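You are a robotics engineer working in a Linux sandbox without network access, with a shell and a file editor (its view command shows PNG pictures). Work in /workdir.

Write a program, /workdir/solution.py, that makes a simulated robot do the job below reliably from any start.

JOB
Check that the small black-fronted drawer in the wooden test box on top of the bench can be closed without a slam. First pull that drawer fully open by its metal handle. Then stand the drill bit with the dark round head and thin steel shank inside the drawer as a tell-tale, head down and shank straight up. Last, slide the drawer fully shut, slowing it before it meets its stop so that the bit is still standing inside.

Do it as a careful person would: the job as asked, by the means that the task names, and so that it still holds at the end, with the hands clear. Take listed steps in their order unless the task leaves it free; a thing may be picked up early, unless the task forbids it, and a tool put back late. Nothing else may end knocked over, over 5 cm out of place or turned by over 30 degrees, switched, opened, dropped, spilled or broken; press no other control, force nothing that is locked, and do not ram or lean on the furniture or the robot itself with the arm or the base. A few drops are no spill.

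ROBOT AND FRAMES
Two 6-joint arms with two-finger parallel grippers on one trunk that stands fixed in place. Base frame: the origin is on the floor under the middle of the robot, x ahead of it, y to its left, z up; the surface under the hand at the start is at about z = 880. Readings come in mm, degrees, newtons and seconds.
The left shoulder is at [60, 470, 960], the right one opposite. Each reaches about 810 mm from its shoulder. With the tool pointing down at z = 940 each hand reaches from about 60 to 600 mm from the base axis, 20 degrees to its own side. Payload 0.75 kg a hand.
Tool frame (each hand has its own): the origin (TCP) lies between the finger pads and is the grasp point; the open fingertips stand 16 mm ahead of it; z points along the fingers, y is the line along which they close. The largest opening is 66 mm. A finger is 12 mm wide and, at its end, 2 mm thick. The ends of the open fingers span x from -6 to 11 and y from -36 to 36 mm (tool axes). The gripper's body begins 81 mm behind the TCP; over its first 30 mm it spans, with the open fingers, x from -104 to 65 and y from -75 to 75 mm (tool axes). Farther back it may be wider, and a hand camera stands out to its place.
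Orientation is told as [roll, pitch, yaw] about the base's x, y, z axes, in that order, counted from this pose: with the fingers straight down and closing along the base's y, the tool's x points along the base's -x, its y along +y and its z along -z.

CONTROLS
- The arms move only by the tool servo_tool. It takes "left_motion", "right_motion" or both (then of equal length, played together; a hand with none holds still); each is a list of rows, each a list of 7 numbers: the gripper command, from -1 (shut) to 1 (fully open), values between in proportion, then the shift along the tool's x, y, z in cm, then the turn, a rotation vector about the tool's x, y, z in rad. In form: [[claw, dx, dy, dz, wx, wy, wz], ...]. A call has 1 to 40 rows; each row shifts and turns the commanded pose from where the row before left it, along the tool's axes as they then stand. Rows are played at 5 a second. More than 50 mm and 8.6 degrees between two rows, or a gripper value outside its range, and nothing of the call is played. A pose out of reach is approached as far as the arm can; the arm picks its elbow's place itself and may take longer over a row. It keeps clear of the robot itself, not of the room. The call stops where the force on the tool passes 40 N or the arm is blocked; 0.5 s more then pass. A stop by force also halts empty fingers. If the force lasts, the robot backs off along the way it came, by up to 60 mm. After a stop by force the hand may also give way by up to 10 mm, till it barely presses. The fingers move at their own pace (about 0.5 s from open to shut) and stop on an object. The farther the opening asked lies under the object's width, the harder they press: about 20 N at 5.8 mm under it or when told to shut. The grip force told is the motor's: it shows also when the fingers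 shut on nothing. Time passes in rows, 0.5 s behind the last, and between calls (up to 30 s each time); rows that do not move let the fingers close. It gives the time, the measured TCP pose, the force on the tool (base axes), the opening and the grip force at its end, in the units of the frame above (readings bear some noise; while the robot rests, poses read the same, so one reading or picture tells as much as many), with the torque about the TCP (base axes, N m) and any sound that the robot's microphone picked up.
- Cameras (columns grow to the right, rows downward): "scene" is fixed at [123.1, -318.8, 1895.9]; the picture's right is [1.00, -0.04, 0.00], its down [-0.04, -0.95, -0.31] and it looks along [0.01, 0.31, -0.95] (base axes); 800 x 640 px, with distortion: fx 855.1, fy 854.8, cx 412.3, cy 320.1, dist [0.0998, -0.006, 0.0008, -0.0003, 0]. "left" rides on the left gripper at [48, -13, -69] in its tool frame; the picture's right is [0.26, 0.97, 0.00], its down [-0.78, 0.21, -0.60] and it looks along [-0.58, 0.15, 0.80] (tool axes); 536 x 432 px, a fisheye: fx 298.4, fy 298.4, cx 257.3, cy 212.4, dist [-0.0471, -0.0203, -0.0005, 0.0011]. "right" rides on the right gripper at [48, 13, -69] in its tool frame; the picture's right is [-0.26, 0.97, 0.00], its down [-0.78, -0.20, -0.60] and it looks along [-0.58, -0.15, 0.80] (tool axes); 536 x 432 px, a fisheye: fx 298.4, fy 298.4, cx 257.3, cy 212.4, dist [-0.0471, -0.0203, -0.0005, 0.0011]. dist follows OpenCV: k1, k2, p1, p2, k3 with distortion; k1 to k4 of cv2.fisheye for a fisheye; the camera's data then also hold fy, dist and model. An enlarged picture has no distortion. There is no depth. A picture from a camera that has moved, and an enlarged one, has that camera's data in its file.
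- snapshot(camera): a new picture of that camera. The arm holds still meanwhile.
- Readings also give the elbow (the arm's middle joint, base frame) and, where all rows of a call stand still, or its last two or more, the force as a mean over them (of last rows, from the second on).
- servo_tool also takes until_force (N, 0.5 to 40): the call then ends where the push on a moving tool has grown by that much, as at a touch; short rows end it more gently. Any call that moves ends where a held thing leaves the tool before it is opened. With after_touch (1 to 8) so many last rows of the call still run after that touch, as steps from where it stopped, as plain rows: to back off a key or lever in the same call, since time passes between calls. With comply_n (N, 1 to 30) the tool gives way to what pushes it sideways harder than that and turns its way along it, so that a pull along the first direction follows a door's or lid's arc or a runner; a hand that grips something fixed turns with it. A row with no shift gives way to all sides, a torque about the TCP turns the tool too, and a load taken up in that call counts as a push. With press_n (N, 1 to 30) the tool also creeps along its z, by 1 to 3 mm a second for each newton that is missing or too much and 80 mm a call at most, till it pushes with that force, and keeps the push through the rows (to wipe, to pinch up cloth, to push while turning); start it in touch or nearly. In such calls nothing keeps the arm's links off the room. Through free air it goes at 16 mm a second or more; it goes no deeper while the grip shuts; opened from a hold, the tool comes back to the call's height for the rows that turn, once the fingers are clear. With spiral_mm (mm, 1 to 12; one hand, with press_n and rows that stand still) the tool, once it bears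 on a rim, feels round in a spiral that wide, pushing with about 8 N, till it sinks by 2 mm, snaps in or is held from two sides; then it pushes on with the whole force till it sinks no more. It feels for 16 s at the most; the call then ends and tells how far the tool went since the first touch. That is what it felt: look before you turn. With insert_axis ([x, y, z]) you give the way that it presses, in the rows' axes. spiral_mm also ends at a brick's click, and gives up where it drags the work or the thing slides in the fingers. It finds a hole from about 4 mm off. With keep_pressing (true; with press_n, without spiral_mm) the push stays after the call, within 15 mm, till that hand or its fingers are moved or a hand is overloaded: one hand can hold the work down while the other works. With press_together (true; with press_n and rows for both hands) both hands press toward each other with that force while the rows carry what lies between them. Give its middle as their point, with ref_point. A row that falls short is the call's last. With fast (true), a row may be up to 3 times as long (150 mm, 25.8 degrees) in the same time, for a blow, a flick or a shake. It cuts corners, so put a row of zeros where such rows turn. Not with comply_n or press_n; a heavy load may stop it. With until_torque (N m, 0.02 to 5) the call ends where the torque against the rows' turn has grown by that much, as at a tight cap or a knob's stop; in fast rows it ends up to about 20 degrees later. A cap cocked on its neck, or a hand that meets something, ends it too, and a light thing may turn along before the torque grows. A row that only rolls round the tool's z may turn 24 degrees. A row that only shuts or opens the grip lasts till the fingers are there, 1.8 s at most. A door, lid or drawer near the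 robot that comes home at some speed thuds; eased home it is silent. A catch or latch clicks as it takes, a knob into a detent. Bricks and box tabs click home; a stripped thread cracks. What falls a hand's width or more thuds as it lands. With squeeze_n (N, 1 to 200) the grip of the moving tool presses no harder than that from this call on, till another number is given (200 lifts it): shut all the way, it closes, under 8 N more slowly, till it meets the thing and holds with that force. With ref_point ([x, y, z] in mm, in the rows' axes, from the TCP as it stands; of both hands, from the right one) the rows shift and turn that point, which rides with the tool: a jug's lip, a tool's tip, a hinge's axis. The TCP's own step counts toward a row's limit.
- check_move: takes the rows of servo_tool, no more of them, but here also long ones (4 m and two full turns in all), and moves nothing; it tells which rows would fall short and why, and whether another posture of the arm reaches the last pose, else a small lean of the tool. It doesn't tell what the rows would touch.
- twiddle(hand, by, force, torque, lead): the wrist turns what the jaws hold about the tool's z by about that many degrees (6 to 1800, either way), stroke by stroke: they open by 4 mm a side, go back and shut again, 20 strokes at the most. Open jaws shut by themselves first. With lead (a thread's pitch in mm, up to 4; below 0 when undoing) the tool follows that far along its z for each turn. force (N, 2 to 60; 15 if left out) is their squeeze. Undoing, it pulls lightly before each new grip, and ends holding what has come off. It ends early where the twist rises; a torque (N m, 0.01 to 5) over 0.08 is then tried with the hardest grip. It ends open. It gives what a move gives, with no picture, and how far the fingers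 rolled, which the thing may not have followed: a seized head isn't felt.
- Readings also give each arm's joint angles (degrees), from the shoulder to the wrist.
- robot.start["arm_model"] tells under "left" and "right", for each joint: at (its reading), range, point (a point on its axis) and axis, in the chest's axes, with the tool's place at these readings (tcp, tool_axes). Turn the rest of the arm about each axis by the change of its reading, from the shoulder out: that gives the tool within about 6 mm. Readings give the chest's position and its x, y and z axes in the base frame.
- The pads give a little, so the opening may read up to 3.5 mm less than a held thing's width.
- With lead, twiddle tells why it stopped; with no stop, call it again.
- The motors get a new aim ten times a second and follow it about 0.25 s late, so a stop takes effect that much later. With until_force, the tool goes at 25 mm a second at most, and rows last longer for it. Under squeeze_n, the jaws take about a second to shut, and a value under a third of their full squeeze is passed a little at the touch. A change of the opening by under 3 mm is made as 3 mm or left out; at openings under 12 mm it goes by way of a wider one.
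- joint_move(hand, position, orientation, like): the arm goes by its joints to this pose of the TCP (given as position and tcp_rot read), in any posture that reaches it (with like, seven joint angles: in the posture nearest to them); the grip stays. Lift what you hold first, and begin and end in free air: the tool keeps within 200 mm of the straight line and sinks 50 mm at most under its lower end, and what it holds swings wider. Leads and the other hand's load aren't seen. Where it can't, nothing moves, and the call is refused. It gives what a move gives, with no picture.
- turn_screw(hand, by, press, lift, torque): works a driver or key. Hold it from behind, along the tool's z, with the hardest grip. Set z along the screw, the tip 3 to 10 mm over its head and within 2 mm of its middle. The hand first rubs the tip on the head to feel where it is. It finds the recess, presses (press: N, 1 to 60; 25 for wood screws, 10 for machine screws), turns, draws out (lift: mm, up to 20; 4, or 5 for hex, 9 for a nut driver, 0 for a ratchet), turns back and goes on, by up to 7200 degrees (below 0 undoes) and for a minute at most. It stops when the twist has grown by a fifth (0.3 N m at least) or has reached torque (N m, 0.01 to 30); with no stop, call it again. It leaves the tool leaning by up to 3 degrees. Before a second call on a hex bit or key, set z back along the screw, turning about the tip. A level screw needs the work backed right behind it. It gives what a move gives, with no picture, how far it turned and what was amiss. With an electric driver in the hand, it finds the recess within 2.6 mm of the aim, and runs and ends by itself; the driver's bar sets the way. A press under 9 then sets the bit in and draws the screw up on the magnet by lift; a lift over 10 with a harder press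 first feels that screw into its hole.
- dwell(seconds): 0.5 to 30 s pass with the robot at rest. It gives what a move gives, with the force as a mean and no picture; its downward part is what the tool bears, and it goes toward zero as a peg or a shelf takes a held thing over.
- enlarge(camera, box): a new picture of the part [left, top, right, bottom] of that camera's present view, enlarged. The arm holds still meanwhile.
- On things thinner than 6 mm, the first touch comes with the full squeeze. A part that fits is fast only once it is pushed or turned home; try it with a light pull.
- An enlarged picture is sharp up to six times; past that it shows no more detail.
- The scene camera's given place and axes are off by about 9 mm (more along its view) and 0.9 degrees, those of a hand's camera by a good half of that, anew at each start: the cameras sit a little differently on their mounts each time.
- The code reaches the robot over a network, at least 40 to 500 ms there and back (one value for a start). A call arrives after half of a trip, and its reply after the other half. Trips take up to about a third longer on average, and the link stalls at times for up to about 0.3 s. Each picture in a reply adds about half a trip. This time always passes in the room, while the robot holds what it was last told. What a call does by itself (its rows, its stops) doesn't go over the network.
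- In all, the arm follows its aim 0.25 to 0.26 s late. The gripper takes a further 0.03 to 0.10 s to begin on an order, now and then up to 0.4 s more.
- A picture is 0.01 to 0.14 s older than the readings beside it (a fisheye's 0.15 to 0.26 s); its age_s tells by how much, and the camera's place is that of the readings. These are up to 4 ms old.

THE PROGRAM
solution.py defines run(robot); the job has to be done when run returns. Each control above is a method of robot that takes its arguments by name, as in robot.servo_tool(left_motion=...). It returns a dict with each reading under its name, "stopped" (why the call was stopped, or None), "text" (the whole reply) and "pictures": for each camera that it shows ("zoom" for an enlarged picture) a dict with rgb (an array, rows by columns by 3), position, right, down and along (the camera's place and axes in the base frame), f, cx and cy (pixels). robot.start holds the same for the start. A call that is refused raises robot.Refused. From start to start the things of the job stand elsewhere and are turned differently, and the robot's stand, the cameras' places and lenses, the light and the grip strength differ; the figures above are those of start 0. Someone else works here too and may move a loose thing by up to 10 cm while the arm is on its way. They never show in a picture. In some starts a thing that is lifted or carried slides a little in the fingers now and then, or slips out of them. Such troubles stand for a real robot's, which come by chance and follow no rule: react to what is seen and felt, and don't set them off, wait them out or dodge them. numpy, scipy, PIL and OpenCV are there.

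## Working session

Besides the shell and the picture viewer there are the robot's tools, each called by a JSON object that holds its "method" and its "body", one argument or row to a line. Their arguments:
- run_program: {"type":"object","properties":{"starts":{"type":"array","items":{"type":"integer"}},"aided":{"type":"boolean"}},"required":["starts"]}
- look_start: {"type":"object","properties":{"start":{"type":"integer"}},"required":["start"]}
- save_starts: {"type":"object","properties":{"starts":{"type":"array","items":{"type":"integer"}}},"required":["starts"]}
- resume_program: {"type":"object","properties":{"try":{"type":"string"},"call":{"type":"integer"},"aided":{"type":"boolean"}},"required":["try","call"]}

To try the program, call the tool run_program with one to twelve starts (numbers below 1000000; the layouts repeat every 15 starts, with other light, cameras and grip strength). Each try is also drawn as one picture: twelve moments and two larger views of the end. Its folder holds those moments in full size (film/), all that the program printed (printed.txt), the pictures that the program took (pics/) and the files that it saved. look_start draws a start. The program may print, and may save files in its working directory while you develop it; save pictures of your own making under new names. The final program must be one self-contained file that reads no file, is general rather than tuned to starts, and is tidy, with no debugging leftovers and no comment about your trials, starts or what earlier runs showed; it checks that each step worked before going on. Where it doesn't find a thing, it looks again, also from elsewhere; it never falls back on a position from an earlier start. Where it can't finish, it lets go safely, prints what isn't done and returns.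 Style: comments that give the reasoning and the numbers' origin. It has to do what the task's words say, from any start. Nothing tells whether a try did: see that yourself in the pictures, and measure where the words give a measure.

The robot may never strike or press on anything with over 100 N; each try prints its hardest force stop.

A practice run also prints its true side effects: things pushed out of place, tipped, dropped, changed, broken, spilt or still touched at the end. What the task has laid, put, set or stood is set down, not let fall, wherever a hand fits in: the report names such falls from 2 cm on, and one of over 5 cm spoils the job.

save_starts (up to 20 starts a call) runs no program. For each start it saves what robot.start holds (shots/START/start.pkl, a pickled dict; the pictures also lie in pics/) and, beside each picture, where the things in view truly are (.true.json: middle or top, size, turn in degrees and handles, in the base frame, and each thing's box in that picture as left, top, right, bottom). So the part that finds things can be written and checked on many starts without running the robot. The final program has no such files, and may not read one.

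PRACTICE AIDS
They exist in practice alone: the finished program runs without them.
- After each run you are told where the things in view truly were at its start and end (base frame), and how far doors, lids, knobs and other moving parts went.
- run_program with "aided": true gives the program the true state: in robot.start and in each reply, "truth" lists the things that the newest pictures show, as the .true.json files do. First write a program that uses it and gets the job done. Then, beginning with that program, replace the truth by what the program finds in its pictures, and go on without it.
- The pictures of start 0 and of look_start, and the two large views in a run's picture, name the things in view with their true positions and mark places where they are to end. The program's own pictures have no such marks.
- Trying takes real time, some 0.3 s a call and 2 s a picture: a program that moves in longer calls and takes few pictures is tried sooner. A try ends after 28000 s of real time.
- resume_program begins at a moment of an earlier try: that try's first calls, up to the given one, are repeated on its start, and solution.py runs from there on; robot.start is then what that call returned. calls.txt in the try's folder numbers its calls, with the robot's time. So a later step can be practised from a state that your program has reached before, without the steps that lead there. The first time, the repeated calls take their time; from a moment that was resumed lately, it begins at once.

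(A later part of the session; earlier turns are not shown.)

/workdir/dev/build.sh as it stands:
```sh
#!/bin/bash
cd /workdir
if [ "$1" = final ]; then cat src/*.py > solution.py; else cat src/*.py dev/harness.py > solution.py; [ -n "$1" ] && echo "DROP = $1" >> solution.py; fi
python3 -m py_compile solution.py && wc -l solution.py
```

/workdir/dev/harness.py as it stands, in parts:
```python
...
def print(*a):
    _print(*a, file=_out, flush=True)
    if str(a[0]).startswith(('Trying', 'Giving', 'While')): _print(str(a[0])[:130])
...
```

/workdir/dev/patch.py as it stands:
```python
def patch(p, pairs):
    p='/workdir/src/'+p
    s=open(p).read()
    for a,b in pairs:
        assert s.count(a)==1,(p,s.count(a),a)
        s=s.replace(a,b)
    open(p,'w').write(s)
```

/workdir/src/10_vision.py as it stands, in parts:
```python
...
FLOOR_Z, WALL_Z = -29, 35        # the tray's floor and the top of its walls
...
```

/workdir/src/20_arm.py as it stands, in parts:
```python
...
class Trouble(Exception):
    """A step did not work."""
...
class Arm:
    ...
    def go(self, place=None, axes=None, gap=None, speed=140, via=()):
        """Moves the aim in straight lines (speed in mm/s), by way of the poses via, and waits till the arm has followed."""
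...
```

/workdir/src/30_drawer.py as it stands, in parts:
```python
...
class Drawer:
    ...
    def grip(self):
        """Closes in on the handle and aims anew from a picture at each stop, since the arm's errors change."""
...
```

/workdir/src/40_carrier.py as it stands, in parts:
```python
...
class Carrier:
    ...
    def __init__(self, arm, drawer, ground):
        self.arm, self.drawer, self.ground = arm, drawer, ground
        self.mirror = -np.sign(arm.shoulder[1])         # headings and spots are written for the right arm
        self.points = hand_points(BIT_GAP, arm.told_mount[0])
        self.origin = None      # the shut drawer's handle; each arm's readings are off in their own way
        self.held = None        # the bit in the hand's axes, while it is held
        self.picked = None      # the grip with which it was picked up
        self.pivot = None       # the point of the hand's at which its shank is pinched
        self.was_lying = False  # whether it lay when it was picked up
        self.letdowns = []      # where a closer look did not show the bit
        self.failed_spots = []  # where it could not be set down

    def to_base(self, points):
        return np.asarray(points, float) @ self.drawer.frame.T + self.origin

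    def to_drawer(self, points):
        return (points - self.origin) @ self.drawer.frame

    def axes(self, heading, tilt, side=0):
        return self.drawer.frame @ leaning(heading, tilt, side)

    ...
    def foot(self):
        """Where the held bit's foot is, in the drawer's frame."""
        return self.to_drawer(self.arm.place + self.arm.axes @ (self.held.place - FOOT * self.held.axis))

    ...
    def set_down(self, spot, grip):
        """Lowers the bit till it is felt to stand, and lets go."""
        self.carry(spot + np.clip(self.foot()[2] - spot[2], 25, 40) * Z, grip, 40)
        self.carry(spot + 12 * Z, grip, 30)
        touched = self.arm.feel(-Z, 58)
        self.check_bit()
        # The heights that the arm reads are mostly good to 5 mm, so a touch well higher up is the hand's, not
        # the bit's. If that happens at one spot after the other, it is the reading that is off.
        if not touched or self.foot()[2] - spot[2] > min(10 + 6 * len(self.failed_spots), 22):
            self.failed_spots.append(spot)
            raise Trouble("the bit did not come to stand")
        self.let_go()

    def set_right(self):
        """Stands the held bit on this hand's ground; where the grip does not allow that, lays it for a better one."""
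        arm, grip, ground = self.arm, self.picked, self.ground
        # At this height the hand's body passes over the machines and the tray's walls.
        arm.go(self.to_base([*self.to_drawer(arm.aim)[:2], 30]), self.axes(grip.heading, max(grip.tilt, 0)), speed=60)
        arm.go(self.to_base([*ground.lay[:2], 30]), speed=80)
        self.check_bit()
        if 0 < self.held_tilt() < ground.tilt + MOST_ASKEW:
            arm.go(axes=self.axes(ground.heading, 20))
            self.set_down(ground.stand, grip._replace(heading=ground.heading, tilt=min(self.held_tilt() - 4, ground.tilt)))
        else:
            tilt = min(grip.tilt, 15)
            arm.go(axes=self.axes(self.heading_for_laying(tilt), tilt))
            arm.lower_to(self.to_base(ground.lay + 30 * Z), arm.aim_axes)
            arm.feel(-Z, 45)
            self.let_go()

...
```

```bash
cd /workdir && cat src/10_vision.py
```

```text
import itertools
from collections import namedtuple

import cv2
import numpy as np
from scipy.spatial.transform import Rotation

# ---------------------------------------------------------------------------- measures (mm, degrees)
# The drawer's frame has its origin in the middle of the handle's bar, x into the box, y left, z up.
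# The sizes of drawer, bit, fingers and bench machines were measured in camera pictures.
BENCH_Z = 880                    # given; only a first guess, every grasp is aimed by a close picture
HANDLE_Z = 68                    # the bar over the bench
FRONT_X, FRONT_Y, FRONT_Z = 35, 124.7, 49.7     # face of the black front, its half width and half height
BAR_RADIUS, LEG_Y = 4.7, 45
TRAVEL = 220                     # from shut to the runners' stop
FLOOR_Z, WALL_Z = -29, 35        # the tray's floor and the top of its walls
WALL_X, WALL_Y = 75, 94          # the inner faces of its near wall and its side walls
HEAD_RADIUS, HEAD_HEIGHT, SHANK_RADIUS, BIT_LENGTH = 12.9, 14, 4.9, 69
LYING_SLOPE = 8.3                # a fallen bit rests on its head's rim and its tip
OPEN_GAP = 66
X, Y, Z = np.eye(3)


# ---------------------------------------------------------------------------- geometry
def norm(v):
    return np.linalg.norm(v, axis=-1)


def unit(v):
    return v / (norm(v)[..., None] + 1e-9)


def turn(vector):
    return Rotation.from_rotvec(np.asarray(vector, float), degrees=True).as_matrix()


def turn_of(matrix):
    return Rotation.from_matrix(matrix).as_rotvec(degrees=True)


def angle(a, b):
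    return np.degrees(np.arccos(np.clip(unit(a) @ unit(b), -1, 1)))


def swing(a, b):
    """The smallest turn that takes the direction a to b."""
    return turn(unit(np.cross(a, b)) * angle(a, b))


def heading_of(v):
    return np.degrees(np.arctan2(v[..., 1], v[..., 0]))


def wrap(degrees):
    return (degrees + 180) % 360 - 180


def grid(*ranges):
    return np.stack(np.meshgrid(*ranges, indexing="ij"), axis=-1).reshape(-1, len(ranges)).astype(float)


# ---------------------------------------------------------------------------- pictures
class View:
    """A fisheye picture with its camera's place; pixels that show nothing of the room are NaN."""

    def __init__(self, picture, eye, axes):
        self.eye, self.axes = eye, axes
        self.focal = np.array([picture["f"], picture["fy"]])
        self.centre = np.array([picture["cx"], picture["cy"]])
        self.dist = picture["dist"]
        self.image = cv2.GaussianBlur(picture["rgb"].astype(np.float32), (0, 0), 0.7)
        rows, cols = np.indices(self.image.shape[:2])
        # The lens's circle of light ends at about 55 degrees.
        self.image[np.hypot(cols - self.centre[0], rows - self.centre[1]) > 0.96 * self.focal[0]] = np.nan

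    def pixel(self, points):
        seen = (points - self.eye) @ self.axes
        side = norm(seen[..., :2]) + 1e-9
        a = np.minimum(np.arctan2(side, seen[..., 2]), 1.4)
        k, s = self.dist, a * a
        radius = a * (1 + s * (k[0] + s * (k[1] + s * (k[2] + s * k[3]))))
        return seen[..., :2] * (radius / side)[..., None] * self.focal + self.centre

    def colour(self, pixels):
        table = np.zeros((pixels.size // 2000 + 1, 1000, 2), np.float32)    # remap takes only short rows
        table.flat[:pixels.size] = pixels.ravel()
        colours = cv2.remap(self.image, table, None, cv2.INTER_LINEAR, borderValue=(np.nan,) * 3)
        return colours.reshape(-1, 3)[:pixels.size // 2].reshape(*pixels.shape[:-1], 3)

    def lightness(self, points):
        """On a log scale, so that differences do not depend on the exposure."""
        return np.log(self.colour(self.pixel(points)).mean(axis=-1) + 15)

    def hide_fingers(self, tcp, axes, gap):
        mask = np.zeros(self.image.shape[:2], np.uint8)
        for side in (-1, 1):
            points = finger_points(gap, side)
            outline = self.pixel(points[points[:, 2] >= -60] @ axes.T + tcp)        # the rest lies behind the camera
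            cv2.fillConvexPoly(mask, cv2.convexHull(outline.astype(np.int32)), 1)
        self.image[cv2.dilate(mask, np.ones((7, 7), np.uint8)) > 0] = np.nan


# A thing's outline is a table of samples on its edges. Each row holds a point, the edge's direction, the
# way to its lighter side, and whether that side is sure to be lighter (else any change of colour counts).
def edge(a, b, light, count, sure=True):
    a, b = np.array(a, float), np.array(b, float)
    points = a + (b - a) * ((np.arange(count) + 0.5) / count)[:, None]
    return np.hstack([points, np.tile([*unit(b - a), *light, sure], (count, 1))])


def rod(a, b, radius, eye, count, outside, sure=True):
    """The two flanks of a round rod as seen from the eye; outside is 1 for a dark rod, -1 for a light one."""
    a, b = np.array(a, float), np.array(b, float)
    along = unit(b - a)
    to_eye = eye - a - along * ((eye - a) @ along)
    near = radius / max(norm(to_eye), 1.01 * radius)
    flanks = [near * unit(to_eye) + side * np.sqrt(1 - near ** 2) * np.cross(along, unit(to_eye)) for side in (-1, 1)]
    return np.vstack([edge(a + radius * out, b + radius * out, outside * out, count, sure) for out in flanks])


def rim(height, radius, facing, eye, count, sure):
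    """That part of an upright cylinder's top (facing 1) or bottom rim (-1) that bounds it as seen from the eye."""
    a = np.linspace(0, 2 * np.pi, count, endpoint=False)
    out = np.stack([np.cos(a), np.sin(a), 0 * a], axis=1)
    points = radius * out + height * Z
    bounds = (((eye - points) * out).sum(axis=1) > 0) != (facing * (eye[2] - height) > 0)
    return np.hstack([points, np.cross(Z, out), unit(out + facing * Z), np.full((count, 1), sure)])[bounds]


def trace(view, edges, place, axes):
    """Where the edges lie in the picture for one pose or many, and the ways along and across them."""
    points, ahead, light = (edges[:, i:i + 3] @ np.swapaxes(axes, -1, -2) for i in (0, 3, 6))
    points = points + place[..., None, :]
    pixels = view.pixel(points)
    along = unit(view.pixel(points + ahead) - pixels)
    across = along[..., ::-1] * [1, -1]
    across *= np.sign((across * (view.pixel(points + light) - pixels)).sum(axis=-1))[..., None]
    return pixels, along, across


def colour_step(light, dark, sure):
    """The rise from dark to light, and the level that it has to be measured against."""
    change = light - dark
    rise = np.where(sure, change.mean(axis=-1), np.sqrt((change ** 2).mean(axis=-1)))
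    return np.nan_to_num(rise), np.nan_to_num((light + dark).mean(axis=-1)) / 2 + 25


def support(view, edges, places, axes, width, enough):
    """How well each of many poses explains the picture; faint edges count like strong ones from enough on."""
    pixels, _, across = trace(view, edges, places, axes)
    rise, level = colour_step(view.colour(pixels + width * across), view.colour(pixels - width * across), edges[:, 9] > 0)
    return np.tanh(rise / level / enough).mean(axis=-1)


def match(view, edges, place, axes, reach):
    """Looks up to reach pixels across each edge sample for the nearest clear step of colour."""
    pixels, along, across = trace(view, edges, place, axes)
    offsets = np.arange(-reach - 1.5, reach + 1.6, 0.5)
    line = pixels[:, None] + offsets[:, None] * across[:, None]
    profile = sum(view.colour(line + d * along[:, None]) for d in (-1.5, 0, 1.5)) / 3
    middle = len(offsets) // 2
    visible = np.isfinite(profile[:, middle - 4:middle + 5]).all(axis=(1, 2))
    rise, level = colour_step(profile[:, 4:], profile[:, :-4], edges[:, 9:] > 0)
    peak = (rise[:, 1:-1] >= rise[:, :-2]) & (rise[:, 1:-1] > rise[:, 2:])
    contrast = np.where(peak, (rise / level)[:, 1:-1], 0)
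    offsets = offsets[3:-3]
    enough = np.where(edges[:, 9:] > 0, 0.3, 0.08)
    best = np.argmax(np.minimum(contrast, enough) * (1 - 0.5 * (offsets / reach) ** 2), axis=1)
    n = np.arange(len(best))
    before, top, after = rise[n, best], rise[n, best + 1], rise[n, best + 2]
    found = visible & (contrast[n, best] > 0.04)        # the grain of the picture stays under 4 %
    strength = found * np.minimum(contrast[n, best] / enough[:, 0], 1)
    shift = np.clip(0.25 * (before - after) / np.minimum(before - 2 * top + after, -1e-6), -0.5, 0.5)
    offset = offsets[best] + shift
    return pixels + offset[:, None] * across, across, offset, strength, visible


class Fit:
    """The pose at which an outline lies on the picture's edges.

    outline(eye) gives the edges as seen from a point in the thing's own frame. The fit begins at the given pose,
    searches with one reach after the other, and is held near prior by slack (3 x mm, 3 x degrees).
    """

    def __init__(self, view, outline, place, axes, slack, reaches, prior=None):
        place0, axes0 = prior or (place, axes)
        stiffness = 1 / np.array(slack, float) ** 2
        change = np.concatenate([place - place0, turn_of(axes @ axes0.T)])
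        for reach in reaches:
            edges = outline((view.eye - place) @ axes)
            target, across, _, strength, _ = match(view, edges, place, axes, reach)
            for _ in range(4):
                trials = change + np.vstack([np.zeros(6), 0.01 * np.eye(6)])
                points = edges[:, :3] @ np.swapaxes(turn(trials[:, 3:]) @ axes0, 1, 2) + place0 + trials[:, None, :3]
                misses = ((view.pixel(points) - target) * across).sum(axis=-1)
                slope = (misses[1:] - misses[0]) / 0.01
                weighted = slope * (strength > 0) / (1 + (misses[0] / max(0.8, reach / 4)) ** 2)
                change = change - np.linalg.solve(weighted @ slope.T + np.diag(stiffness),
                                                  weighted @ misses[0] + stiffness * change)
            place, axes = place0 + change[:3], turn(change[3:]) @ axes0
        self.place, self.axes = place, axes
        self.edges = outline((view.eye - place) @ axes)
        _, _, offset, self.strength, self.visible = match(view, self.edges, place, axes, 4)
        # From near, a round thing's facets stand off its outline by some 0.5 mm.
        self.hits = (self.strength > 0) & (np.abs(offset) < max(1.5, 0.5 * view.focal[0] / norm(place - view.eye) + 0.4))

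    def share(self, part=slice(None), least=1):
        """The share of a part's visible samples that lie on an edge; at least so many are asked for."""
        return self.hits[part].sum() / max(self.visible[part].sum(), least)

    def clear_share(self, part=slice(None)):
        """The same for a small thing, for which shadows and wood grain might pass: faint edges count less."""
        return (self.hits * self.strength)[part].sum() / max(self.visible[part].sum(), 20)


def best_apart(places, scores, spacing, count):
    """The numbers of the best scores whose places lie apart."""
    picks, scores = [], scores.copy()
    while len(picks) < count and np.isfinite(scores.max()):
        picks.append(np.argmax(scores))
        scores[norm(places - places[picks[-1]]) < spacing] = -np.inf
    return picks


# ---------------------------------------------------------------------------- the fingers
# Cuts through a finger from tip to root (tool axes): z, from x to x, and from y to y beyond half the opening.
FINGER = np.array([(16, -2, 10, 0, 2), (-29, -25, 17, 3, 24), (-50, -37, 27, 5, 25), (-60, -33, 27, 6, 25),
                   (-81, -22, 22, 6, 25)], float)


def finger_points(gap, side):
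    """Points on the four edges of a finger."""
    z = np.array([16, 5, -6, -17, -29, -40, -50, -60, -81.0])
    x0, x1, y0, y1 = (np.interp(-z, -FINGER[:, 0], column) for column in FINGER.T[1:])
    return np.vstack([np.stack([x, side * (y + gap / 2), z], axis=1) for x in (x0, x1) for y in (y0, y1)])


def find_fingers(view):
    """Fits the open black fingers in a view whose camera is given in tool axes."""
    edges = []
    for side in (-1, 1):
        y = side * (OPEN_GAP / 2 + 0.3)
        near, far = (9.2, y, 16), (-1.1, y, 16)
        edges += [edge(near, far, Z, 6), edge(far, (-18.9, y + side * 4.7, -35), -X, 14),
                  edge(near, (16.4, y + side * 16.2, -20), X, 14)]
    edges = np.vstack(edges)
    shifts = grid(*[np.arange(-14, 15, 2)] * 3)         # the mount is off by up to about 12 mm
    best = shifts[np.argmax(support(view, edges[::2], shifts, np.eye(3), 4, 0.8))]
    return Fit(view, lambda eye: edges, best, np.eye(3), [4, 4, 5, 0.4, 0.4, 0.4], (6, 3, 3), (np.zeros(3), np.eye(3)))


# ---------------------------------------------------------------------------- the drawer's front
def front_outline(eye):
    """The black front within its lighter surroundings, and the bright handle before it."""
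    x, y, z = FRONT_X, FRONT_Y, FRONT_Z
    panel = np.vstack([edge((x, 4 - y, s * z), (x, y - 4, s * z), s * Z, 36) for s in (-1, 1)]
                      + [edge((x, s * y, 4 - z), (x, s * y, z - 4), s * Y, 14) for s in (-1, 1)])
    # Seen from steeply above, the bar covers the middle of the lower edge.
    at_bar = panel[:, :3] + (eye - panel[:, :3]) * x / (x - eye[0])
    covered = (np.abs(at_bar[:, 1]) < LEG_Y + 6) & (np.abs(at_bar[:, 2]) < 14)
    legs = [rod((12, s * LEG_Y, 0), (x - 4, s * LEG_Y, 0), BAR_RADIUS - 0.4, eye, 4, -1) for s in (-1, 1)]
    return np.vstack([panel[~covered], rod((0, 12 - LEG_Y, 0), (0, LEG_Y - 12, 0), BAR_RADIUS, eye, 12, -1), *legs])


def fit_front(view, place, axes, doubt):
    """Finds the front within about doubt (mm) of a pose, which may also be askew by some degrees.

    Several edges run side by side here, and a fit settles on the nearest. So a crowd of poses is bred first:
    the best are changed at random in ever smaller steps.
    """
    chance = np.random.default_rng(0)
    places, turns = place[None], axes[None]
    for step in doubt * 0.6 ** np.arange(1, 7):
        edges = front_outline((view.eye - places[0]) @ turns[0])[::2]
        parents = chance.integers(len(places), size=1500)
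        places = np.vstack([places, places[parents] + chance.normal(0, step, (1500, 3))])
        turns = np.vstack([turns, turn(chance.normal(0, 0.3 + step / 8, (1500, 3))) @ turns[parents]])
        width = 1.5 + 0.7 * step * view.focal[0] / norm(place - view.eye)
        best = best_apart(places, support(view, edges, places, turns, width, 0.5), step / 2, 40)
        places, turns = places[best], turns[best]
    poses = [(place, axes), *zip(places[:8], turns)]
    fits = [Fit(view, front_outline, *pose, [10, 10, 10, 3, 3, 3], (5, 3, 3)) for pose in poses]
    fit = max(fits, key=lambda fit: fit.hits.sum())
    panel = fit.edges[:, 0] > FRONT_X - 1
    return fit if fit.share(panel, 30) > 0.8 and fit.share(~panel, 16) > 0.4 else None


def find_front(view, places, yaws):
    """Tries the places and yaws for a dark panel of the front's size, and fits front and handle at the best."""
    border = [(y, s * FRONT_Z, 0, s) for y in np.linspace(-100, 100, 6) for s in (-1, 1)]
    border = np.array(border + [(s * FRONT_Y, z, s, 0) for z in (-25, 25) for s in (-1, 1)])
    points, out = np.insert(border[:, :2], 0, FRONT_X, axis=1), np.insert(border[:, 2:], 0, 0, axis=1)
    turns, scores = turn(np.outer(yaws, Z)), []
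    for axes in turns:
        light, dark = (view.lightness((points + d * out) @ axes.T + places[:, None]) for d in (14, -12))
        scores.append(np.nan_to_num(np.clip(light - dark, -1, 1), nan=0.2).mean(axis=1))
    fits = [fit_front(view, places[i], turns[np.argmax(scores, axis=0)[i]], 25)
            for i in best_apart(places, np.max(scores, axis=0), 40, 3)]
    return max(filter(None, fits), key=lambda fit: fit.hits.sum(), default=None)


# ---------------------------------------------------------------------------- the bit
# Its frame has the origin in the middle of the head, and z along the shank.
FOOT = HEAD_HEIGHT / 2
TIP = BIT_LENGTH - FOOT


def head_outline(eye):
    edges = np.vstack([rod(-FOOT * Z, (FOOT - 1) * Z, HEAD_RADIUS, eye, 3, 1),
                       rim(-FOOT, HEAD_RADIUS - 0.2, -1, eye, 32, True), rim(FOOT - 0.5, HEAD_RADIUS - 0.2, 1, eye, 32, True)])
    # The shank stands before a part of the head's rim, or behind it.
    off_shank = np.abs(edges[:, :3] @ unit(np.cross(Z, eye))) > SHANK_RADIUS + 1.5
    return edges[off_shank | (edges[:, 2] < 0)]


def shank_outline(eye):
    """The steel mirrors the room, so it may be lighter or darker than what lies behind it. Its end shows as a disc."""
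    return np.vstack([rod((FOOT + 4) * Z, (TIP - 3) * Z, SHANK_RADIUS, eye, 14, 1, False),
                      rim(TIP - 0.4, SHANK_RADIUS - 0.4, 1, eye, 14, False), rim(TIP - 1, SHANK_RADIUS, -1, eye, 14, False)])


def bit_outline(eye):
    return np.vstack([head_outline(eye), shank_outline(eye)])


# head and shank are the shares of their outlines that the picture bears out.
Bit = namedtuple("Bit", "place axis head shank", defaults=(1, 1))


def fit_head(view, place, axis):
    per_mm = view.focal[0] / norm(place - view.eye)
    reaches = (round(8 * per_mm) + 2, round(2 * per_mm) + 2, 3)
    head = Fit(view, head_outline, place, swing(Z, axis), [15, 15, 15, 3, 3, 3], reaches)
    return Bit(head.place, axis, head.clear_share(), 0)


def fit_whole(view, place, axes, reach):
    whole = Fit(view, bit_outline, place, axes, [10, 10, 10, 3, 3, 3], (round(reach) + 1, 2))
    on_head = whole.edges[:, 9] > 0
    return Bit(whole.place, whole.axes[:, 2], whole.clear_share(on_head), whole.clear_share(~on_head))


def fit_shank(view, head):
    """Swings the shank up to 15 degrees off the head's axis, to where both its flanks show."""
    axes = swing(Z, head.axis)
    leans = grid(*[np.arange(-15, 15.1, 1.0)] * 2, [0])
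    trials = axes @ turn(leans)
    width = max(1.2, 0.6 * view.focal[0] / norm(head.place + TIP * head.axis - view.eye))   # half a step, in pixels
    scores = support(view, shank_outline((view.eye - head.place) @ axes), head.place, trials, width, 0.12)
    return fit_whole(view, head.place, trials[np.argmax(scores - 0.05 * (norm(leans) / 15) ** 2)], width)


def fit_standing(view, place, axis):
    head = fit_head(view, place, axis)
    swung = fit_shank(view, head)
    # Beside something as dark the head's fit may run off, so the given pose is tried as a whole, too.
    reach = 2 * view.focal[0] / norm(place - view.eye) + 1
    bit = max(swung, fit_whole(view, place, swing(Z, axis), reach), key=likeness)
    # In some light the shank can't be told from the wood that it mirrors; then the head alone counts.
    return bit if bit.shank > 0.7 and bit.head > head.head - 0.07 else head._replace(shank=min(swung.shank, 0.7))


def fit_lying(view, place, headings):
    """Fits a fallen bit whose shank points about along one of the headings."""
    axes = turn(np.outer(headings, Z)) @ turn(LYING_SLOPE * Y) @ X
    # Its side is glossy and its shadow dark, so the head may lie well off the darkest spot.
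    near = place + grid(*[np.arange(-16, 17, 2)] * 2, [0, 6])
    width, bits = 1 + view.focal[0] / norm(place - view.eye), []
    for axis in axes:
        turned = swing(Z, axis)
        scores = support(view, head_outline((view.eye - place) @ turned), near, turned, width, 0.5)
        bits.append(fit_shank(view, fit_head(view, near[np.argmax(scores)], axis)))
    bit = max(bits, key=likeness)
    # The picture gives the line on which the tip is seen, and the slope tells where on that line it is.
    sight = bit.place + TIP * bit.axis - view.eye
    tip = view.eye + sight * (bit.place[2] + TIP * axes[0, 2] - view.eye[2]) / sight[2]
    return bit._replace(axis=unit(tip - bit.place))


def lies(bit):
    return bit.axis[2] < 0.7


def likeness(bit):
    """Above 1 for the true bit: its head shows all round, or the shank makes up for what is hidden of it."""
    return bit.head + 0.4 * bit.shank


def stands(bit):
    """Asks for the whole round of the head and a part of the shank, more than a lying head seen from above gives."""
    return not lies(bit) and likeness(bit) > 1.1


def merit(bit):
    """A standing bit looks much like one that lies pointing away, so lying needs the better likeness."""
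    return likeness(bit) - 0.15 * lies(bit)


def dark_spots(view, places, count):
    """Those of the places that look most like a dark spot of the head's size with light all round it."""
    sight = unit(places - view.eye)
    side = unit(np.cross(sight, view.axes[:, 1]))
    a = np.linspace(0, 2 * np.pi, 12, endpoint=False)[:, None]
    circle = np.cos(a) * side[:, None] + np.sin(a) * np.cross(sight, side)[:, None]
    inner = np.nan_to_num(view.lightness(places[:, None] + 7 * circle), nan=6)
    outer = np.nan_to_num(view.lightness(places[:, None] + 21 * circle), nan=0)
    # A third of either ring may fall on the shank, or on something dark close by.
    inner, outer = np.sort(inner, axis=1)[:, :8], np.sort(outer, axis=1)[:, 4:]
    scores = (outer[:, 0] + outer.mean(axis=1) - inner[:, -1] - inner.mean(axis=1)) / 2
    return [places[i] for i in best_apart(places, scores, 25, count) if scores[i] > 0.35]


def bits_at(view, spots, may_lie):
    # From afar a small lean can't be told from the wrist's error.
    bits = [fit_standing(view, spot, Z)._replace(axis=Z) for spot in spots]
    if may_lie:
        bits += [fit_lying(view, spot, np.arange(0, 360, 30)) for spot in spots]
    return bits


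def bits_on(view, places, may_lie):
    """What looks like the bit on those of the places that lie near enough to be seen well."""
    return bits_at(view, dark_spots(view, places[norm(places - view.eye) < 430], 8), may_lie)


def spots_near(view, place, radius):
    near = np.arange(-radius, radius + 1, 3)
    return [place] + dark_spots(view, place + grid(near, near, [0]), 3)


def best_near(bits, known, radius):
    near = [bit for bit in bits if norm(bit.place - known.place) < radius]
    return max(near, key=likeness, default=known._replace(head=0, shank=0))


def how_it_rests(views, find):
    """A standing bit looks just like one that lies pointing away from the camera; views from two sides tell."""
    standing, lying = [], []
    for view in views:
        bits = bits_at(view, spots_near(view, find.place, 55), may_lie=True)
        standing.append(best_near([bit for bit in bits if not lies(bit)], find, 55))
        lying.append(best_near([bit for bit in bits if lies(bit)], find, 55))
    lead = sum(map(likeness, lying)) - sum(map(likeness, standing))
    same_way = angle(lying[0].axis, lying[1].axis) < 25
    return max(lying if lead > (0 if same_way else 0.4) else standing, key=likeness)
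```

```bash
cd /workdir && cp -r src src_bak7 && python3 - <<'EOF'
import sys
sys.path.insert(0,'dev')
from patch import patch
patch('40_carrier.py',[
("""        # The heights that the arm reads are mostly good to 5 mm, so a touch well higher up is the hand's, not
        # the bit's. If that happens at one spot after the other, it is the reading that is off.
        if not touched or self.foot()[2] - spot[2] > min(10 + 6 * len(self.failed_spots), 22):
            self.failed_spots.append(spot)
            raise Trouble("the bit did not come to stand")
""",
"""        # The heights that the arm reads are mostly good to 5 mm, so a touch well higher up is the hand's on the tray's
        # wall, not the bit's. If that happens at one spot after the other, it is the reading that is off. The bench
        # has no wall, but a hand that lies level there reads up to 25 mm too high.
        in_tray = spot[2] == FLOOR_Z
        if not touched or self.foot()[2] - spot[2] > (min(10 + 6 * len(self.failed_spots), 22) if in_tray else 25):
            self.failed_spots += [spot] * in_tray
            raise Trouble("the bit did not come to stand")
"""),
("""        arm.go(self.to_base([*self.to_drawer(arm.aim)[:2], 30]), self.axes(grip.heading, max(grip.tilt, 0)), speed=60)
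""",
"""        arm.go(self.to_base([*self.to_drawer(arm.aim)[:2], 30]), speed=60)
        arm.go(axes=self.axes(grip.heading, max(grip.tilt, 0)))
"""),
("""        self.failed_spots = []  # where it could not be set down
""","""        self.failed_spots = []  # where in the tray it could not be set down
"""),
])
EOF
python3 - <<'EOF'
import numpy as np
print([1]*np.True_ if False else '')
try:
    print([np.zeros(3)]*(np.zeros(3)[2]==0))
except Exception as e: print('ERR',e)
EOF
cat dev/harness.py; sed -n 1,200p runs/049_start179/printed.txt | cut -c1-200 | head -120
```

```text
ERR can't multiply sequence by non-int of type 'numpy.bool'


# ======================= development harness
import pickle, sys, time
np.set_printoptions(suppress=True, precision=1, linewidth=200)
_run = run
LOG = []
_out = open('trace.txt', 'w'); _print = print
def print(*a):
    _print(*a, file=_out, flush=True)
    if str(a[0]).startswith(('Trying', 'Giving', 'While')): _print(str(a[0])[:130])
TRUTH = {}
def _who():
    f = sys._getframe(2); names = []
    while f and len(names) < 3:
        if f.f_code.co_name not in ('call', 'go', '<listcomp>', 'look', '_look', 'run', '_run'): names.append(f.f_code.co_name)
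        f = f.f_back
    return '<'.join(names[:2])
class _Robot:
    def __init__(self, robot):
        self._r = robot; self.start = robot.start; self.Refused = robot.Refused; self.n = 0
        self._t(robot.start)
    def _t(self, r):
        for t in r.get('truth') or []: TRUTH[t['name']] = t
    def __getattr__(self, k):
        def call(**kw):
            self.n += 1
            r = getattr(self._r, k)(**kw); self._t(r); self.last = r
            extra = [l for l in r['text'].split('\n') if 'sound' in l.lower() or 'hear' in l.lower() or 'short' in l.lower() or 'reach' in l.lower()]
            if extra or r.get('stopped'): print('   !!', self.n, r.get('stopped'), extra)
            return r
        return call
_go = Arm.go
def _go2(self, *a, **k):
    who = _who()
    try: _go(self, *a, **k)
    finally:
        r = self.robot.last; self.gf = r[self.name + "_grip_force"]
        print('%3d %s %-24s t%.0f p%s lag%s r%.1f F%s g%.1f f%.0f' % (self.robot.n, self.name[0].upper(), who, r['time_s'], self.place, self.aim - self.place,
              norm(turn_of(self.aim_axes @ self.axes.T)), np.round(r[self.name + '_contact_force']).astype(int), self.gap, self.gf))
Arm.go = _go2
_look0 = Arm.look
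def _look(self):
    v = _look0(self); r = self.robot.last; pic = dict(r['pictures'][self.name])
    pic['rgb'] = cv2.imencode('.png', pic['rgb'])[1]
    LOG.append(dict(n=self.robot.n, hand=self.name, who=_who(), pic=pic, eye=v.eye, axes=v.axes, place=self.place, tool=self.axes, gap=self.gap, truth=r.get('truth'), fits=[], share=self.mount_share))
    return v
Arm.look = _look
_ff = fit_front
def fit_front(*a, **k):
    f = _ff(*a, **k)
    if f and LOG:
        LOG[-1]['fits'].append(('front', f.place, f.axes, f.edges, f.hits, f.visible))
        H = np.array(TRUTH['test drawer']['handles'][0]) if 'test drawer' in TRUTH else 0
        pn = f.edges[:, 0] > FRONT_X - 1
        print('%3d   front err%s rot%s panel %d/%d handle %d/%d' % (LOG[-1]['n'], f.place - H, turn_of(f.axes), f.hits[pn].sum(), f.visible[pn].sum(), f.hits[~pn].sum(), f.visible[~pn].sum()), 'test drawer' in TRUTH and TRUTH['test drawer']['now'])
    else: print('      front none')
    return f
_tu = Arm.true_up
def _tu2(self, *a):
    p = _tu(self, *a); H = np.array(TRUTH['test drawer']['handles'][0]) if 'test drawer' in TRUTH else 0
    print('      trued %s err%s skew%s' % (self.name, p - H, turn_of(self.skew))); return p
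Arm.true_up = _tu2
def _logged(view, f):
    A = swing(Z, f.axis); E = bit_outline((view.eye - f.place) @ A)
    _, _, o, fd, vis = match(view, E, f.place, A, 4)
    t = TRUTH.get('26 mm cup bit')
    if likeness(f) > 0.85:
        LOG[-1]['fits'].append(('bit', f.place, A, E, (fd > 0) & (np.abs(o) < 2), vis))
        e = f.place + (34.5 - FOOT) * f.axis - (t['centre'] if t else 0)
        print('%3d   bit err%s ax%s head %.2f shank %.2f' % (LOG[-1]['n'], e, f.axis * 57.3, f.head, f.shank), t and (t['centre'], t['tilt']))
    return f
_fs, _fl = fit_standing, fit_lying
def fit_standing(view, *a): return _logged(view, _fs(view, *a))
def fit_lying(view, *a): return _logged(view, _fl(view, *a))
_cg, _cb, _sd, _fh = Carrier.choose_grip, Carrier.check_bit, Carrier.set_down, fit_head
def _cg2(self, *a):
    grip = _cg(self, *a); print("plan r%.1f %s h%d t%d H%d room%.1f s%d" % grip); return grip
Carrier.choose_grip = _cg2
SHARES = []
def fit_head(*a):
    b = _fh(*a); SHARES.append(b.head); return b
def _cb2(self):
    SHARES.clear(); _cb(self); t = TRUTH.get('26 mm cup bit') or dict(centre=0, tilt=-1)
    print("held", self.held.place, "%.1f H%.0f" % (self.held_tilt(), self.held_height()), "foot", self.foot(), "share %.2f" % max(SHARES), t['centre'], t['tilt'])
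Carrier.check_bit = _cb2
def _sd2(self, spot, grip):
    print("place r%.1f %s h%d t%d H%d room%.1f s%d" % grip, spot); _sd(self, spot, grip)
Carrier.set_down = _sd2
_ft = Arm.fold_to
def _ft2(self, *a):
    _ft(self, *a); print('fold', self.place, self.robot.last[self.name + "_joint angles"], self.robot.last['time_s'], self.robot.last['text'][:200].replace(chr(10), '|'))
Arm.fold_to = _ft2
# forced drops, to practise the recovery: DROP = (number of the carry, fraction of the way)
DROP = None
_carry = Carrier.carry
def _carry2(self, foot, grip, speed, via=()):
    self.carries = getattr(self, 'carries', 0) + 1
    if DROP and self.arm.name == 'right' and not hasattr(self, 'dropped') and (self.carries == DROP[0] or DROP[0] == 'tray' and foot[1] > -90 and not via and foot[2] < 30):
        self.dropped = 1
        r = self.arm; rng = np.random.default_rng(int(abs(r.place[0]) * 10))
        axes = self.axes(grip.heading, grip.tilt)
        place = self.to_base(foot) - axes @ (self.held.place - FOOT * self.held.axis)
        if via: r.go(*self.carrying_pose(via[1], grip), via=[self.carrying_pose(via[0], grip)])
        az = rng.uniform(0, 360)
        r.go(r.aim + DROP[1] * (place - r.aim) + DROP[2] * Z, turn(turn(az * Z) @ X * rng.uniform(*DROP[3])) @ axes)
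        r.go(gap=45); r.go(r.aim + 45 * Z); r.go(gap=0); raise Stopped('forced drop')
    return _carry(self, foot, grip, speed, via)
Carrier.carry = _carry2
def run(robot):
    try: _run(_Robot(robot))
    except Exception as e:
        import traceback; print(traceback.format_exc()); _print('EXC', repr(e)[:200])
    finally: pickle.dump(LOG, open('log.pkl', 'wb'))
Trying again: forced drop.
Trying again: the bit did not come to stand.
Trying again: stopped in row 11 (right hand): the force on the tool passed its limit at 40 N (the readings are from after the stop
```

```bash
cd /workdir && python3 - <<'EOF'
import sys
sys.path.insert(0,'dev')
from patch import patch
patch('40_carrier.py',[
("""            self.failed_spots += [spot] * in_tray
""",
"""            if in_tray:
                self.failed_spots.append(spot)
"""),
])
EOF
grep -n "did not come to stand" -B14 -A12 runs/049_start179/trace.txt | cut -c1-190 | head -80; dev/build.sh "(1,0.5,15,(15,40))"
```

```text
105-held [40.7 -0.5  3.8] 113.7 H46 foot [ -99.8 -179.9   15.5] share 1.00 [295.0, -95.0, 957.0] 97
106- 81 R set_right<take_bit       t142 p[ 299.1 -104.5  962.1] lag[ 0.2 -1.5 11.2] r1.5 F[ 8 15  1] g8.5 f33
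107-place r-6.4 [ -67.1 -394.2  -57.4] h20 t98 H46 room-0.9 s20 [ -85 -190  -68]
108- 82 R carry<_carry2            t146 p[277.9 -84.1 961.8] lag[-0.7  0.5  0. ] r0.6 F[ 1 -5  6] g8.5 f33
109-held [40.6 -0.8  4.9] 112.2 H45 foot [ -80.7 -190.8  -27.1] share 0.80 [280.0, -65.0, 949.0] 15
110- 84 R carry<_carry2            t148 p[277.6 -86.  934.5] lag[-1.7  2.2 -0.9] r0.7 F[ 0 -9  5] g8.5 f33
111-held [40.6 -0.9  5.8] 110.9 H45 foot [ -79.9 -192.2  -54.1] share 0.74 [280.0, -67.0, 921.0] 15
112- 86 R feel<set_down            t150 p[277.3 -85.2 931.7] lag[-1.4  1.4 -0.6] r0.8 F[ 0 -9  7] g8.5 f34
113- 87 R feel<set_down            t151 p[277.  -84.1 929.8] lag[-1.1  0.3 -1.2] r0.8 F[-2 -9  7] g8.5 f33
114- 88 R feel<set_down            t152 p[277.3 -82.7 929.5] lag[-1.4 -1.1 -3.4] r0.8 F[  0 -10  10] g8.8 f33
115- 89 R feel<set_down            t153 p[277.3 -82.8 929.5] lag[-1.4 -1.  -5.9] r0.6 F[ 0 -5 10] g8.8 f33
116- 90 R feel<set_down            t155 p[277.2 -82.8 929.4] lag[-1.3 -1.  -8.3] r1.1 F[-1 -9 12] g8.8 f33
117- 91 R feel<set_down            t156 p[277.1 -82.3 929.4] lag[-1.2 -1.5 -1.8] r1.2 F[-1 -1  0] g8.8 f33
118-held [38.2 -0.7  5.9] 112.2 H43 foot [ -80.  -188.   -56.9] share 0.89 [280.0, -63.0, 916.0] 15
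119:Trying again: the bit did not come to stand.
120- 93 R rise<after_trouble_with_bit t158 p[277.6 -82.5 946.3] lag[-1.7 -1.3  8.2] r1.5 F[  2   9 -12] g8.8 f33
121- 94 R after_trouble_with_bit<persist t159 p[277.5 -82.6 946.3] lag[-1.6 -1.2  8.2] r1.5 F[  2   9 -11] g8.8 f33
122-held [40.5 -0.4  3.9] 113.7 H46 foot [ -82.2 -189.6  -42.5] share 0.77 [280.0, -64.0, 933.0] 16
123-   !! 96 stopped in row 11 (right hand): the force on the tool passed its limit at 40 N (the readings are from after the stop); the commanded pose is now the measured one []
124- 96 R set_right<take_bit       t162 p[ 277.3 -102.9  925.4] lag[0. 0. 0.] r0.0 F[0 6 2] g8.8 f32
125-Trying again: stopped in row 11 (right hand): the force on the tool passed its limit at 40 N (the readings are from after the stop); the commanded pose is now the measured one.
126- 97 R rise<after_trouble_with_bit t163 p[ 275.4 -105.7  938.2] lag[ 1.9  2.8 14.1] r1.7 F[  1  -1 -10] g8.8 f34
127- 98 R after_trouble_with_bit<persist t164 p[ 275.4 -105.5  938.7] lag[ 1.9  2.6 13.6] r1.6 F[ 2 -1 -9] g8.8 f33
128-held [40.  -0.3  3. ] 115.1 H46 foot [-117.3 -202.7  -42.9] share 1.00 [277.0, -93.0, 924.0] 58
129-100 R set_right<take_bit       t167 p[ 275.6 -103.9  963.2] lag[ 1.7  1.  10.1] r1.7 F[-3 -4 -7] g8.8 f33
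130-101 R set_right<take_bit       t168 p[ 296.4 -107.5  971.5] lag[2.9 1.5 1.8] r0.9 F[-5 -8 -5] g8.8 f33
131-held [40.  -0.3  3. ] 115.2 H46 foot [-102.7 -181.    16.2] share 1.00 [292.0, -96.0, 956.0] 98
1472 solution.py
```

{"method": "run_program", "body": {
  "starts": [173,179,176,178],
  "aided": true
}}

```text
start 173: the program ran to its end; ended at 332 s after 149 calls; force stops 0; side effects: cup bit tipped; cup bit was dropped, not set down; 26 mm cup bit was let fall 6 cm into its place; picture: runs/050_start173/film.png
truly, at the start (base frame, mm): test drawer middle [523.0, 160.0, 937.0], slid to 0.0 (shut 0.0, open 220.0); 26 mm cup bit middle [401.0, -183.0, 914.0], turned 46.0 degrees; runner tester switch middle [397.0, -40.0, 978.0], turned to -0.0 degrees (shut 0.0, open 90.0); runner tester zero button middle [403.0, -40.0, 920.0], slid to -0.0 (shut 0.0, open 5.0); grooved carcass middle [370.0, 502.0, 927.0], turned 180.0 degrees; branding press ram middle [469.0, -310.0, 1043.0], slid to -0.0 (shut 0.0, open 44.0); blank plaque middle [289.0, -326.0, 889.0], turned -90.0 degrees; mortised block middle [590.0, 482.0, 899.0], turned 180.0 degrees; branding press lever middle [473.0, -365.0, 1280.0], turned to -0.0 degrees (shut 0.0, open 80.0); cable sleeve middle [540.0, 592.0, 894.0], turned -180.0 degrees; dowels drawer middle [444.0, 94.0, 716.0], slid to 0.0 (shut 0.0, open 336.0); die heater switch middle [347.0, -465.0, 928.0], turned to -0.0 degrees (shut 0.0, open 90.0)
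truly, at the end (base frame, mm): test drawer middle [303.0, 160.0, 937.0], slid to 220.0 (shut 0.0, open 220.0); 26 mm cup bit middle [434.0, -190.0, 890.0], turned 93.0 degrees; test drawer tray top [319.0, 160.0, 919.0], turned -90.0 degrees; branding press ram middle [469.0, -310.0, 1043.0], slid to -0.0 (shut 0.0, open 44.0); blank plaque middle [289.0, -326.0, 889.0], turned -90.0 degrees; runner tester switch middle [397.0, -40.0, 978.0], turned to -0.0 degrees (shut 0.0, open 90.0); runner tester zero button middle [403.0, -40.0, 920.0], slid to -0.0 (shut 0.0, open 5.0); die heater switch middle [347.0, -465.0, 928.0], turned to -0.0 degrees (shut 0.0, open 90.0); branding press lever middle [473.0, -365.0, 1280.0], turned to -0.0 degrees (shut 0.0, open 80.0); grooved carcass middle [370.0, 502.0, 927.0], turned 180.0 degrees
truly, parts that move: test drawer slides from 0 (shut) to 220 (open) mm: 0 at the start, 0 to 220 on the way, 220 at the end; runner tester switch turns from 0 (shut) to 90 (open) degrees: -0 at the start, -0 to -0 on the way, -0 at the end; runner tester zero button slides from 0 (shut) to 5 (open) mm: -0 at the start, -0 to -0 on the way, -0 at the end; branding press ram slides from 0 (shut) to 44 (open) mm: -0 at the start, -0 to -0 on the way, -0 at the end; branding press lever turns from 0 (shut) to 80 (open) degrees: -0 at the start, -0 to -0 on the way, -0 at the end; dowels drawer slides from 0 (shut) to 336 (open) mm: 0 at the start, 0 to 0 on the way, 0 at the end; die heater switch turns from 0 (shut) to 90 (open) degrees: -0 at the start, -0 to -0 on the way, -0 at the end; screws drawer slides from 0 (shut) to 336 (open) mm: 0 at the start, 0 to 0 on the way, 0 at the end
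Trying again: forced drop.
Trying again: there is no room for the hand before the bit.
Trying again: there is no room for the hand before the bit.
Trying again: there is no room for the hand before the bit.
Trying again: there is no room for the hand before the bit.
Trying again: there is no room for the hand before the bit.
Trying again: there is no room for the hand before the bit.
Trying again: there is no room for the hand before the bit.
Trying again: there is no room for the hand before the bit.
Giving up: there is no room for the hand before the bit. Not done: the bit does not stand in the drawer; the drawer is not shut on

start 179: the program ran to its end; ended at 427 s after 241 calls; force stops 0; side effects: none; picture: runs/050_start179/film.png
truly, at the start (base frame, mm): test drawer middle [523.0, 110.0, 937.0], slid to 0.0 (shut 0.0, open 220.0); 26 mm cup bit middle [257.0, -420.0, 914.0], turned -118.0 degrees; test drawer tray top [539.0, 110.0, 919.0], turned -90.0 degrees; runner tester switch middle [397.0, -90.0, 978.0], turned to -0.0 degrees (shut 0.0, open 90.0); branding press ram middle [469.0, -360.0, 1043.0], slid to -0.0 (shut 0.0, open 44.0); branding press lever middle [473.0, -415.0, 1280.0], turned to -0.0 degrees (shut 0.0, open 80.0); die heater switch middle [347.0, -515.0, 928.0], turned to -0.0 degrees (shut 0.0, open 90.0); grooved carcass middle [370.0, 452.0, 927.0], turned 180.0 degrees; dowels drawer middle [444.0, 44.0, 716.0], slid to 0.0 (shut 0.0, open 336.0); blank plaque middle [289.0, -525.0, 889.0], turned -90.0 degrees
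truly, at the end (base frame, mm): test drawer middle [523.0, 110.0, 937.0], slid to -0.0 (shut 0.0, open 220.0); 26 mm cup bit middle [534.0, 125.0, 953.0], turned 33.0 degrees; runner tester switch middle [397.0, -90.0, 978.0], turned to -0.0 degrees (shut 0.0, open 90.0); runner tester zero button middle [403.0, -90.0, 920.0], slid to -0.0 (shut 0.0, open 5.0); branding press ram middle [469.0, -360.0, 1043.0], slid to -0.0 (shut 0.0, open 44.0); dowels drawer middle [444.0, 44.0, 716.0], slid to 0.0 (shut 0.0, open 336.0); grooved carcass middle [370.0, 452.0, 927.0], turned 180.0 degrees; branding press lever middle [473.0, -415.0, 1280.0], turned to -0.0 degrees (shut 0.0, open 80.0); die heater switch middle [347.0, -515.0, 928.0], turned to -0.0 degrees (shut 0.0, open 90.0); blank plaque middle [289.0, -525.0, 889.0], turned -90.0 degrees; mortised block middle [590.0, 432.0, 899.0], turned 180.0 degrees
truly, parts that move: test drawer slides from 0 (shut) to 220 (open) mm: 0 at the start, 0 to 220 on the way, -0 at the end; runner tester switch turns from 0 (shut) to 90 (open) degrees: -0 at the start, -0 to -0 on the way, -0 at the end; branding press ram slides from 0 (shut) to 44 (open) mm: -0 at the start, -0 to -0 on the way, -0 at the end; branding press lever turns from 0 (shut) to 80 (open) degrees: -0 at the start, -0 to -0 on the way, -0 at the end; die heater switch turns from 0 (shut) to 90 (open) degrees: -0 at the start, -0 to -0 on the way, -0 at the end; dowels drawer slides from 0 (shut) to 336 (open) mm: 0 at the start, 0 to 0 on the way, 0 at the end; runner tester zero button slides from 0 (shut) to 5 (open) mm: -0 at the start, -0 to -0 on the way, -0 at the end; screws drawer slides from 0 (shut) to 336 (open) mm: 0 at the start, 0 to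 0 on the way, 0 at the end
Trying again: forced drop.
Trying again: the bit is not where it was seen.

start 176: the program ran to its end; ended at 382 s after 235 calls; force stops 0; side effects: none; picture: runs/050_start176/film.png
truly, at the start (base frame, mm): test drawer middle [523.0, 110.0, 937.0], slid to 0.0 (shut 0.0, open 220.0); 26 mm cup bit middle [279.0, -286.0, 914.0], turned -178.0 degrees; runner tester switch middle [397.0, -90.0, 978.0], turned to -0.0 degrees (shut 0.0, open 90.0); runner tester zero button middle [403.0, -90.0, 920.0], slid to -0.0 (shut 0.0, open 5.0); grooved carcass middle [370.0, 452.0, 927.0], turned 180.0 degrees; dowels drawer middle [444.0, 44.0, 716.0], slid to 0.0 (shut 0.0, open 336.0); die heater switch middle [347.0, -515.0, 928.0], turned to -0.0 degrees (shut 0.0, open 90.0); blank plaque middle [289.0, -511.0, 889.0], turned -90.0 degrees
truly, at the end (base frame, mm): test drawer middle [523.0, 110.0, 937.0], slid to -0.0 (shut 0.0, open 220.0); 26 mm cup bit middle [542.0, 125.0, 953.0], turned 103.0 degrees; runner tester switch middle [397.0, -90.0, 978.0], turned to -0.0 degrees (shut 0.0, open 90.0); runner tester zero button middle [403.0, -90.0, 920.0], slid to -0.0 (shut 0.0, open 5.0); dowels drawer middle [444.0, 44.0, 716.0], slid to 0.0 (shut 0.0, open 336.0); branding press ram middle [469.0, -360.0, 1043.0], slid to -0.0 (shut 0.0, open 44.0); grooved carcass middle [370.0, 452.0, 927.0], turned 180.0 degrees; blank plaque middle [289.0, -511.0, 889.0], turned -90.0 degrees; die heater switch middle [347.0, -515.0, 928.0], turned to -0.0 degrees (shut 0.0, open 90.0); branding press lever middle [473.0, -415.0, 1280.0], turned to -0.0 degrees (shut 0.0, open 80.0)
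truly, parts that move: test drawer slides from 0 (shut) to 220 (open) mm: 0 at the start, 0 to 220 on the way, -0 at the end; runner tester switch turns from 0 (shut) to 90 (open) degrees: -0 at the start, -0 to -0 on the way, -0 at the end; runner tester zero button slides from 0 (shut) to 5 (open) mm: -0 at the start, -0 to -0 on the way, -0 at the end; dowels drawer slides from 0 (shut) to 336 (open) mm: 0 at the start, 0 to 0 on the way, 0 at the end; die heater switch turns from 0 (shut) to 90 (open) degrees: -0 at the start, -0 to -0 on the way, -0 at the end; branding press ram slides from 0 (shut) to 44 (open) mm: -0 at the start, -0 to -0 on the way, -0 at the end; branding press lever turns from 0 (shut) to 80 (open) degrees: -0 at the start, -0 to -0 on the way, -0 at the end; screws drawer slides from 0 (shut) to 336 (open) mm: 0 at the start, 0 to 0 on the way, 0 at the end
Trying again: forced drop.

start 178: the program ran to its end; ended at 301 s after 120 calls; force stops 0; side effects: cup bit tipped; cup bit on the floor; cup bit was dropped, not set down; picture: runs/050_start178/film.png
truly, at the start (base frame, mm): test drawer middle [623.0, 60.0, 937.0], slid to 0.0 (shut 0.0, open 220.0); 26 mm cup bit middle [365.0, -89.0, 914.0], turned -100.0 degrees; runner tester switch middle [497.0, -140.0, 978.0], turned to -0.0 degrees (shut 0.0, open 90.0); runner tester zero button middle [503.0, -140.0, 920.0], slid to -0.0 (shut 0.0, open 5.0); blank plaque middle [389.0, -281.0, 889.0], turned -90.0 degrees; grooved carcass middle [470.0, 402.0, 927.0], turned 180.0 degrees; branding press ram middle [569.0, -410.0, 1043.0], slid to -0.0 (shut 0.0, open 44.0); dowels drawer middle [544.0, -6.0, 716.0], slid to 0.0 (shut 0.0, open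 336.0)
truly, at the end (base frame, mm): test drawer middle [623.0, 60.0, 937.0], slid to 0.0 (shut 0.0, open 220.0); 26 mm cup bit middle [380.0, -78.0, 10.0], turned 143.0 degrees; blank plaque middle [389.0, -281.0, 889.0], turned -90.0 degrees; branding press ram middle [569.0, -410.0, 1043.0], slid to -0.0 (shut 0.0, open 44.0); runner tester switch middle [497.0, -140.0, 978.0], turned to -0.0 degrees (shut 0.0, open 90.0); runner tester zero button middle [503.0, -140.0, 920.0], slid to -0.0 (shut 0.0, open 5.0); die heater switch middle [447.0, -565.0, 928.0], turned to -0.0 degrees (shut 0.0, open 90.0); branding press lever middle [573.0, -465.0, 1280.0], turned to -0.0 degrees (shut 0.0, open 80.0); grooved carcass middle [470.0, 402.0, 927.0], turned 180.0 degrees
truly, parts that move: test drawer slides from 0 (shut) to 220 (open) mm: 0 at the start, 0 to 0 on the way, 0 at the end; runner tester switch turns from 0 (shut) to 90 (open) degrees: -0 at the start, -0 to -0 on the way, -0 at the end; runner tester zero button slides from 0 (shut) to 5 (open) mm: -0 at the start, -0 to -0 on the way, -0 at the end; branding press ram slides from 0 (shut) to 44 (open) mm: -0 at the start, -0 to -0 on the way, -0 at the end; dowels drawer slides from 0 (shut) to 336 (open) mm: 0 at the start, 0 to 0 on the way, 0 at the end; branding press lever turns from 0 (shut) to 80 (open) degrees: -0 at the start, -0 to -0 on the way, -0 at the end; die heater switch turns from 0 (shut) to 90 (open) degrees: -0 at the start, -0 to -0 on the way, -0 at the end; screws drawer slides from 0 (shut) to 336 (open) mm: 0 at the start, 0 to 0 on the way, 0 at the end
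Trying again: forced drop.
Trying again: the bit was not found.
Trying again: the bit was not found.
Trying again: the bit was not found.
Trying again: the bit was not found.
Trying again: the bit was not found.
Trying again: the bit was not found.
Trying again: there is no room for the hand before the bit.
Trying again: the bit was not found.
Trying again: the bit was not found.
Giving up: the bit was not found. Not done: the drawer is not fully open; the bit does not stand in the drawer; the drawer is not
```

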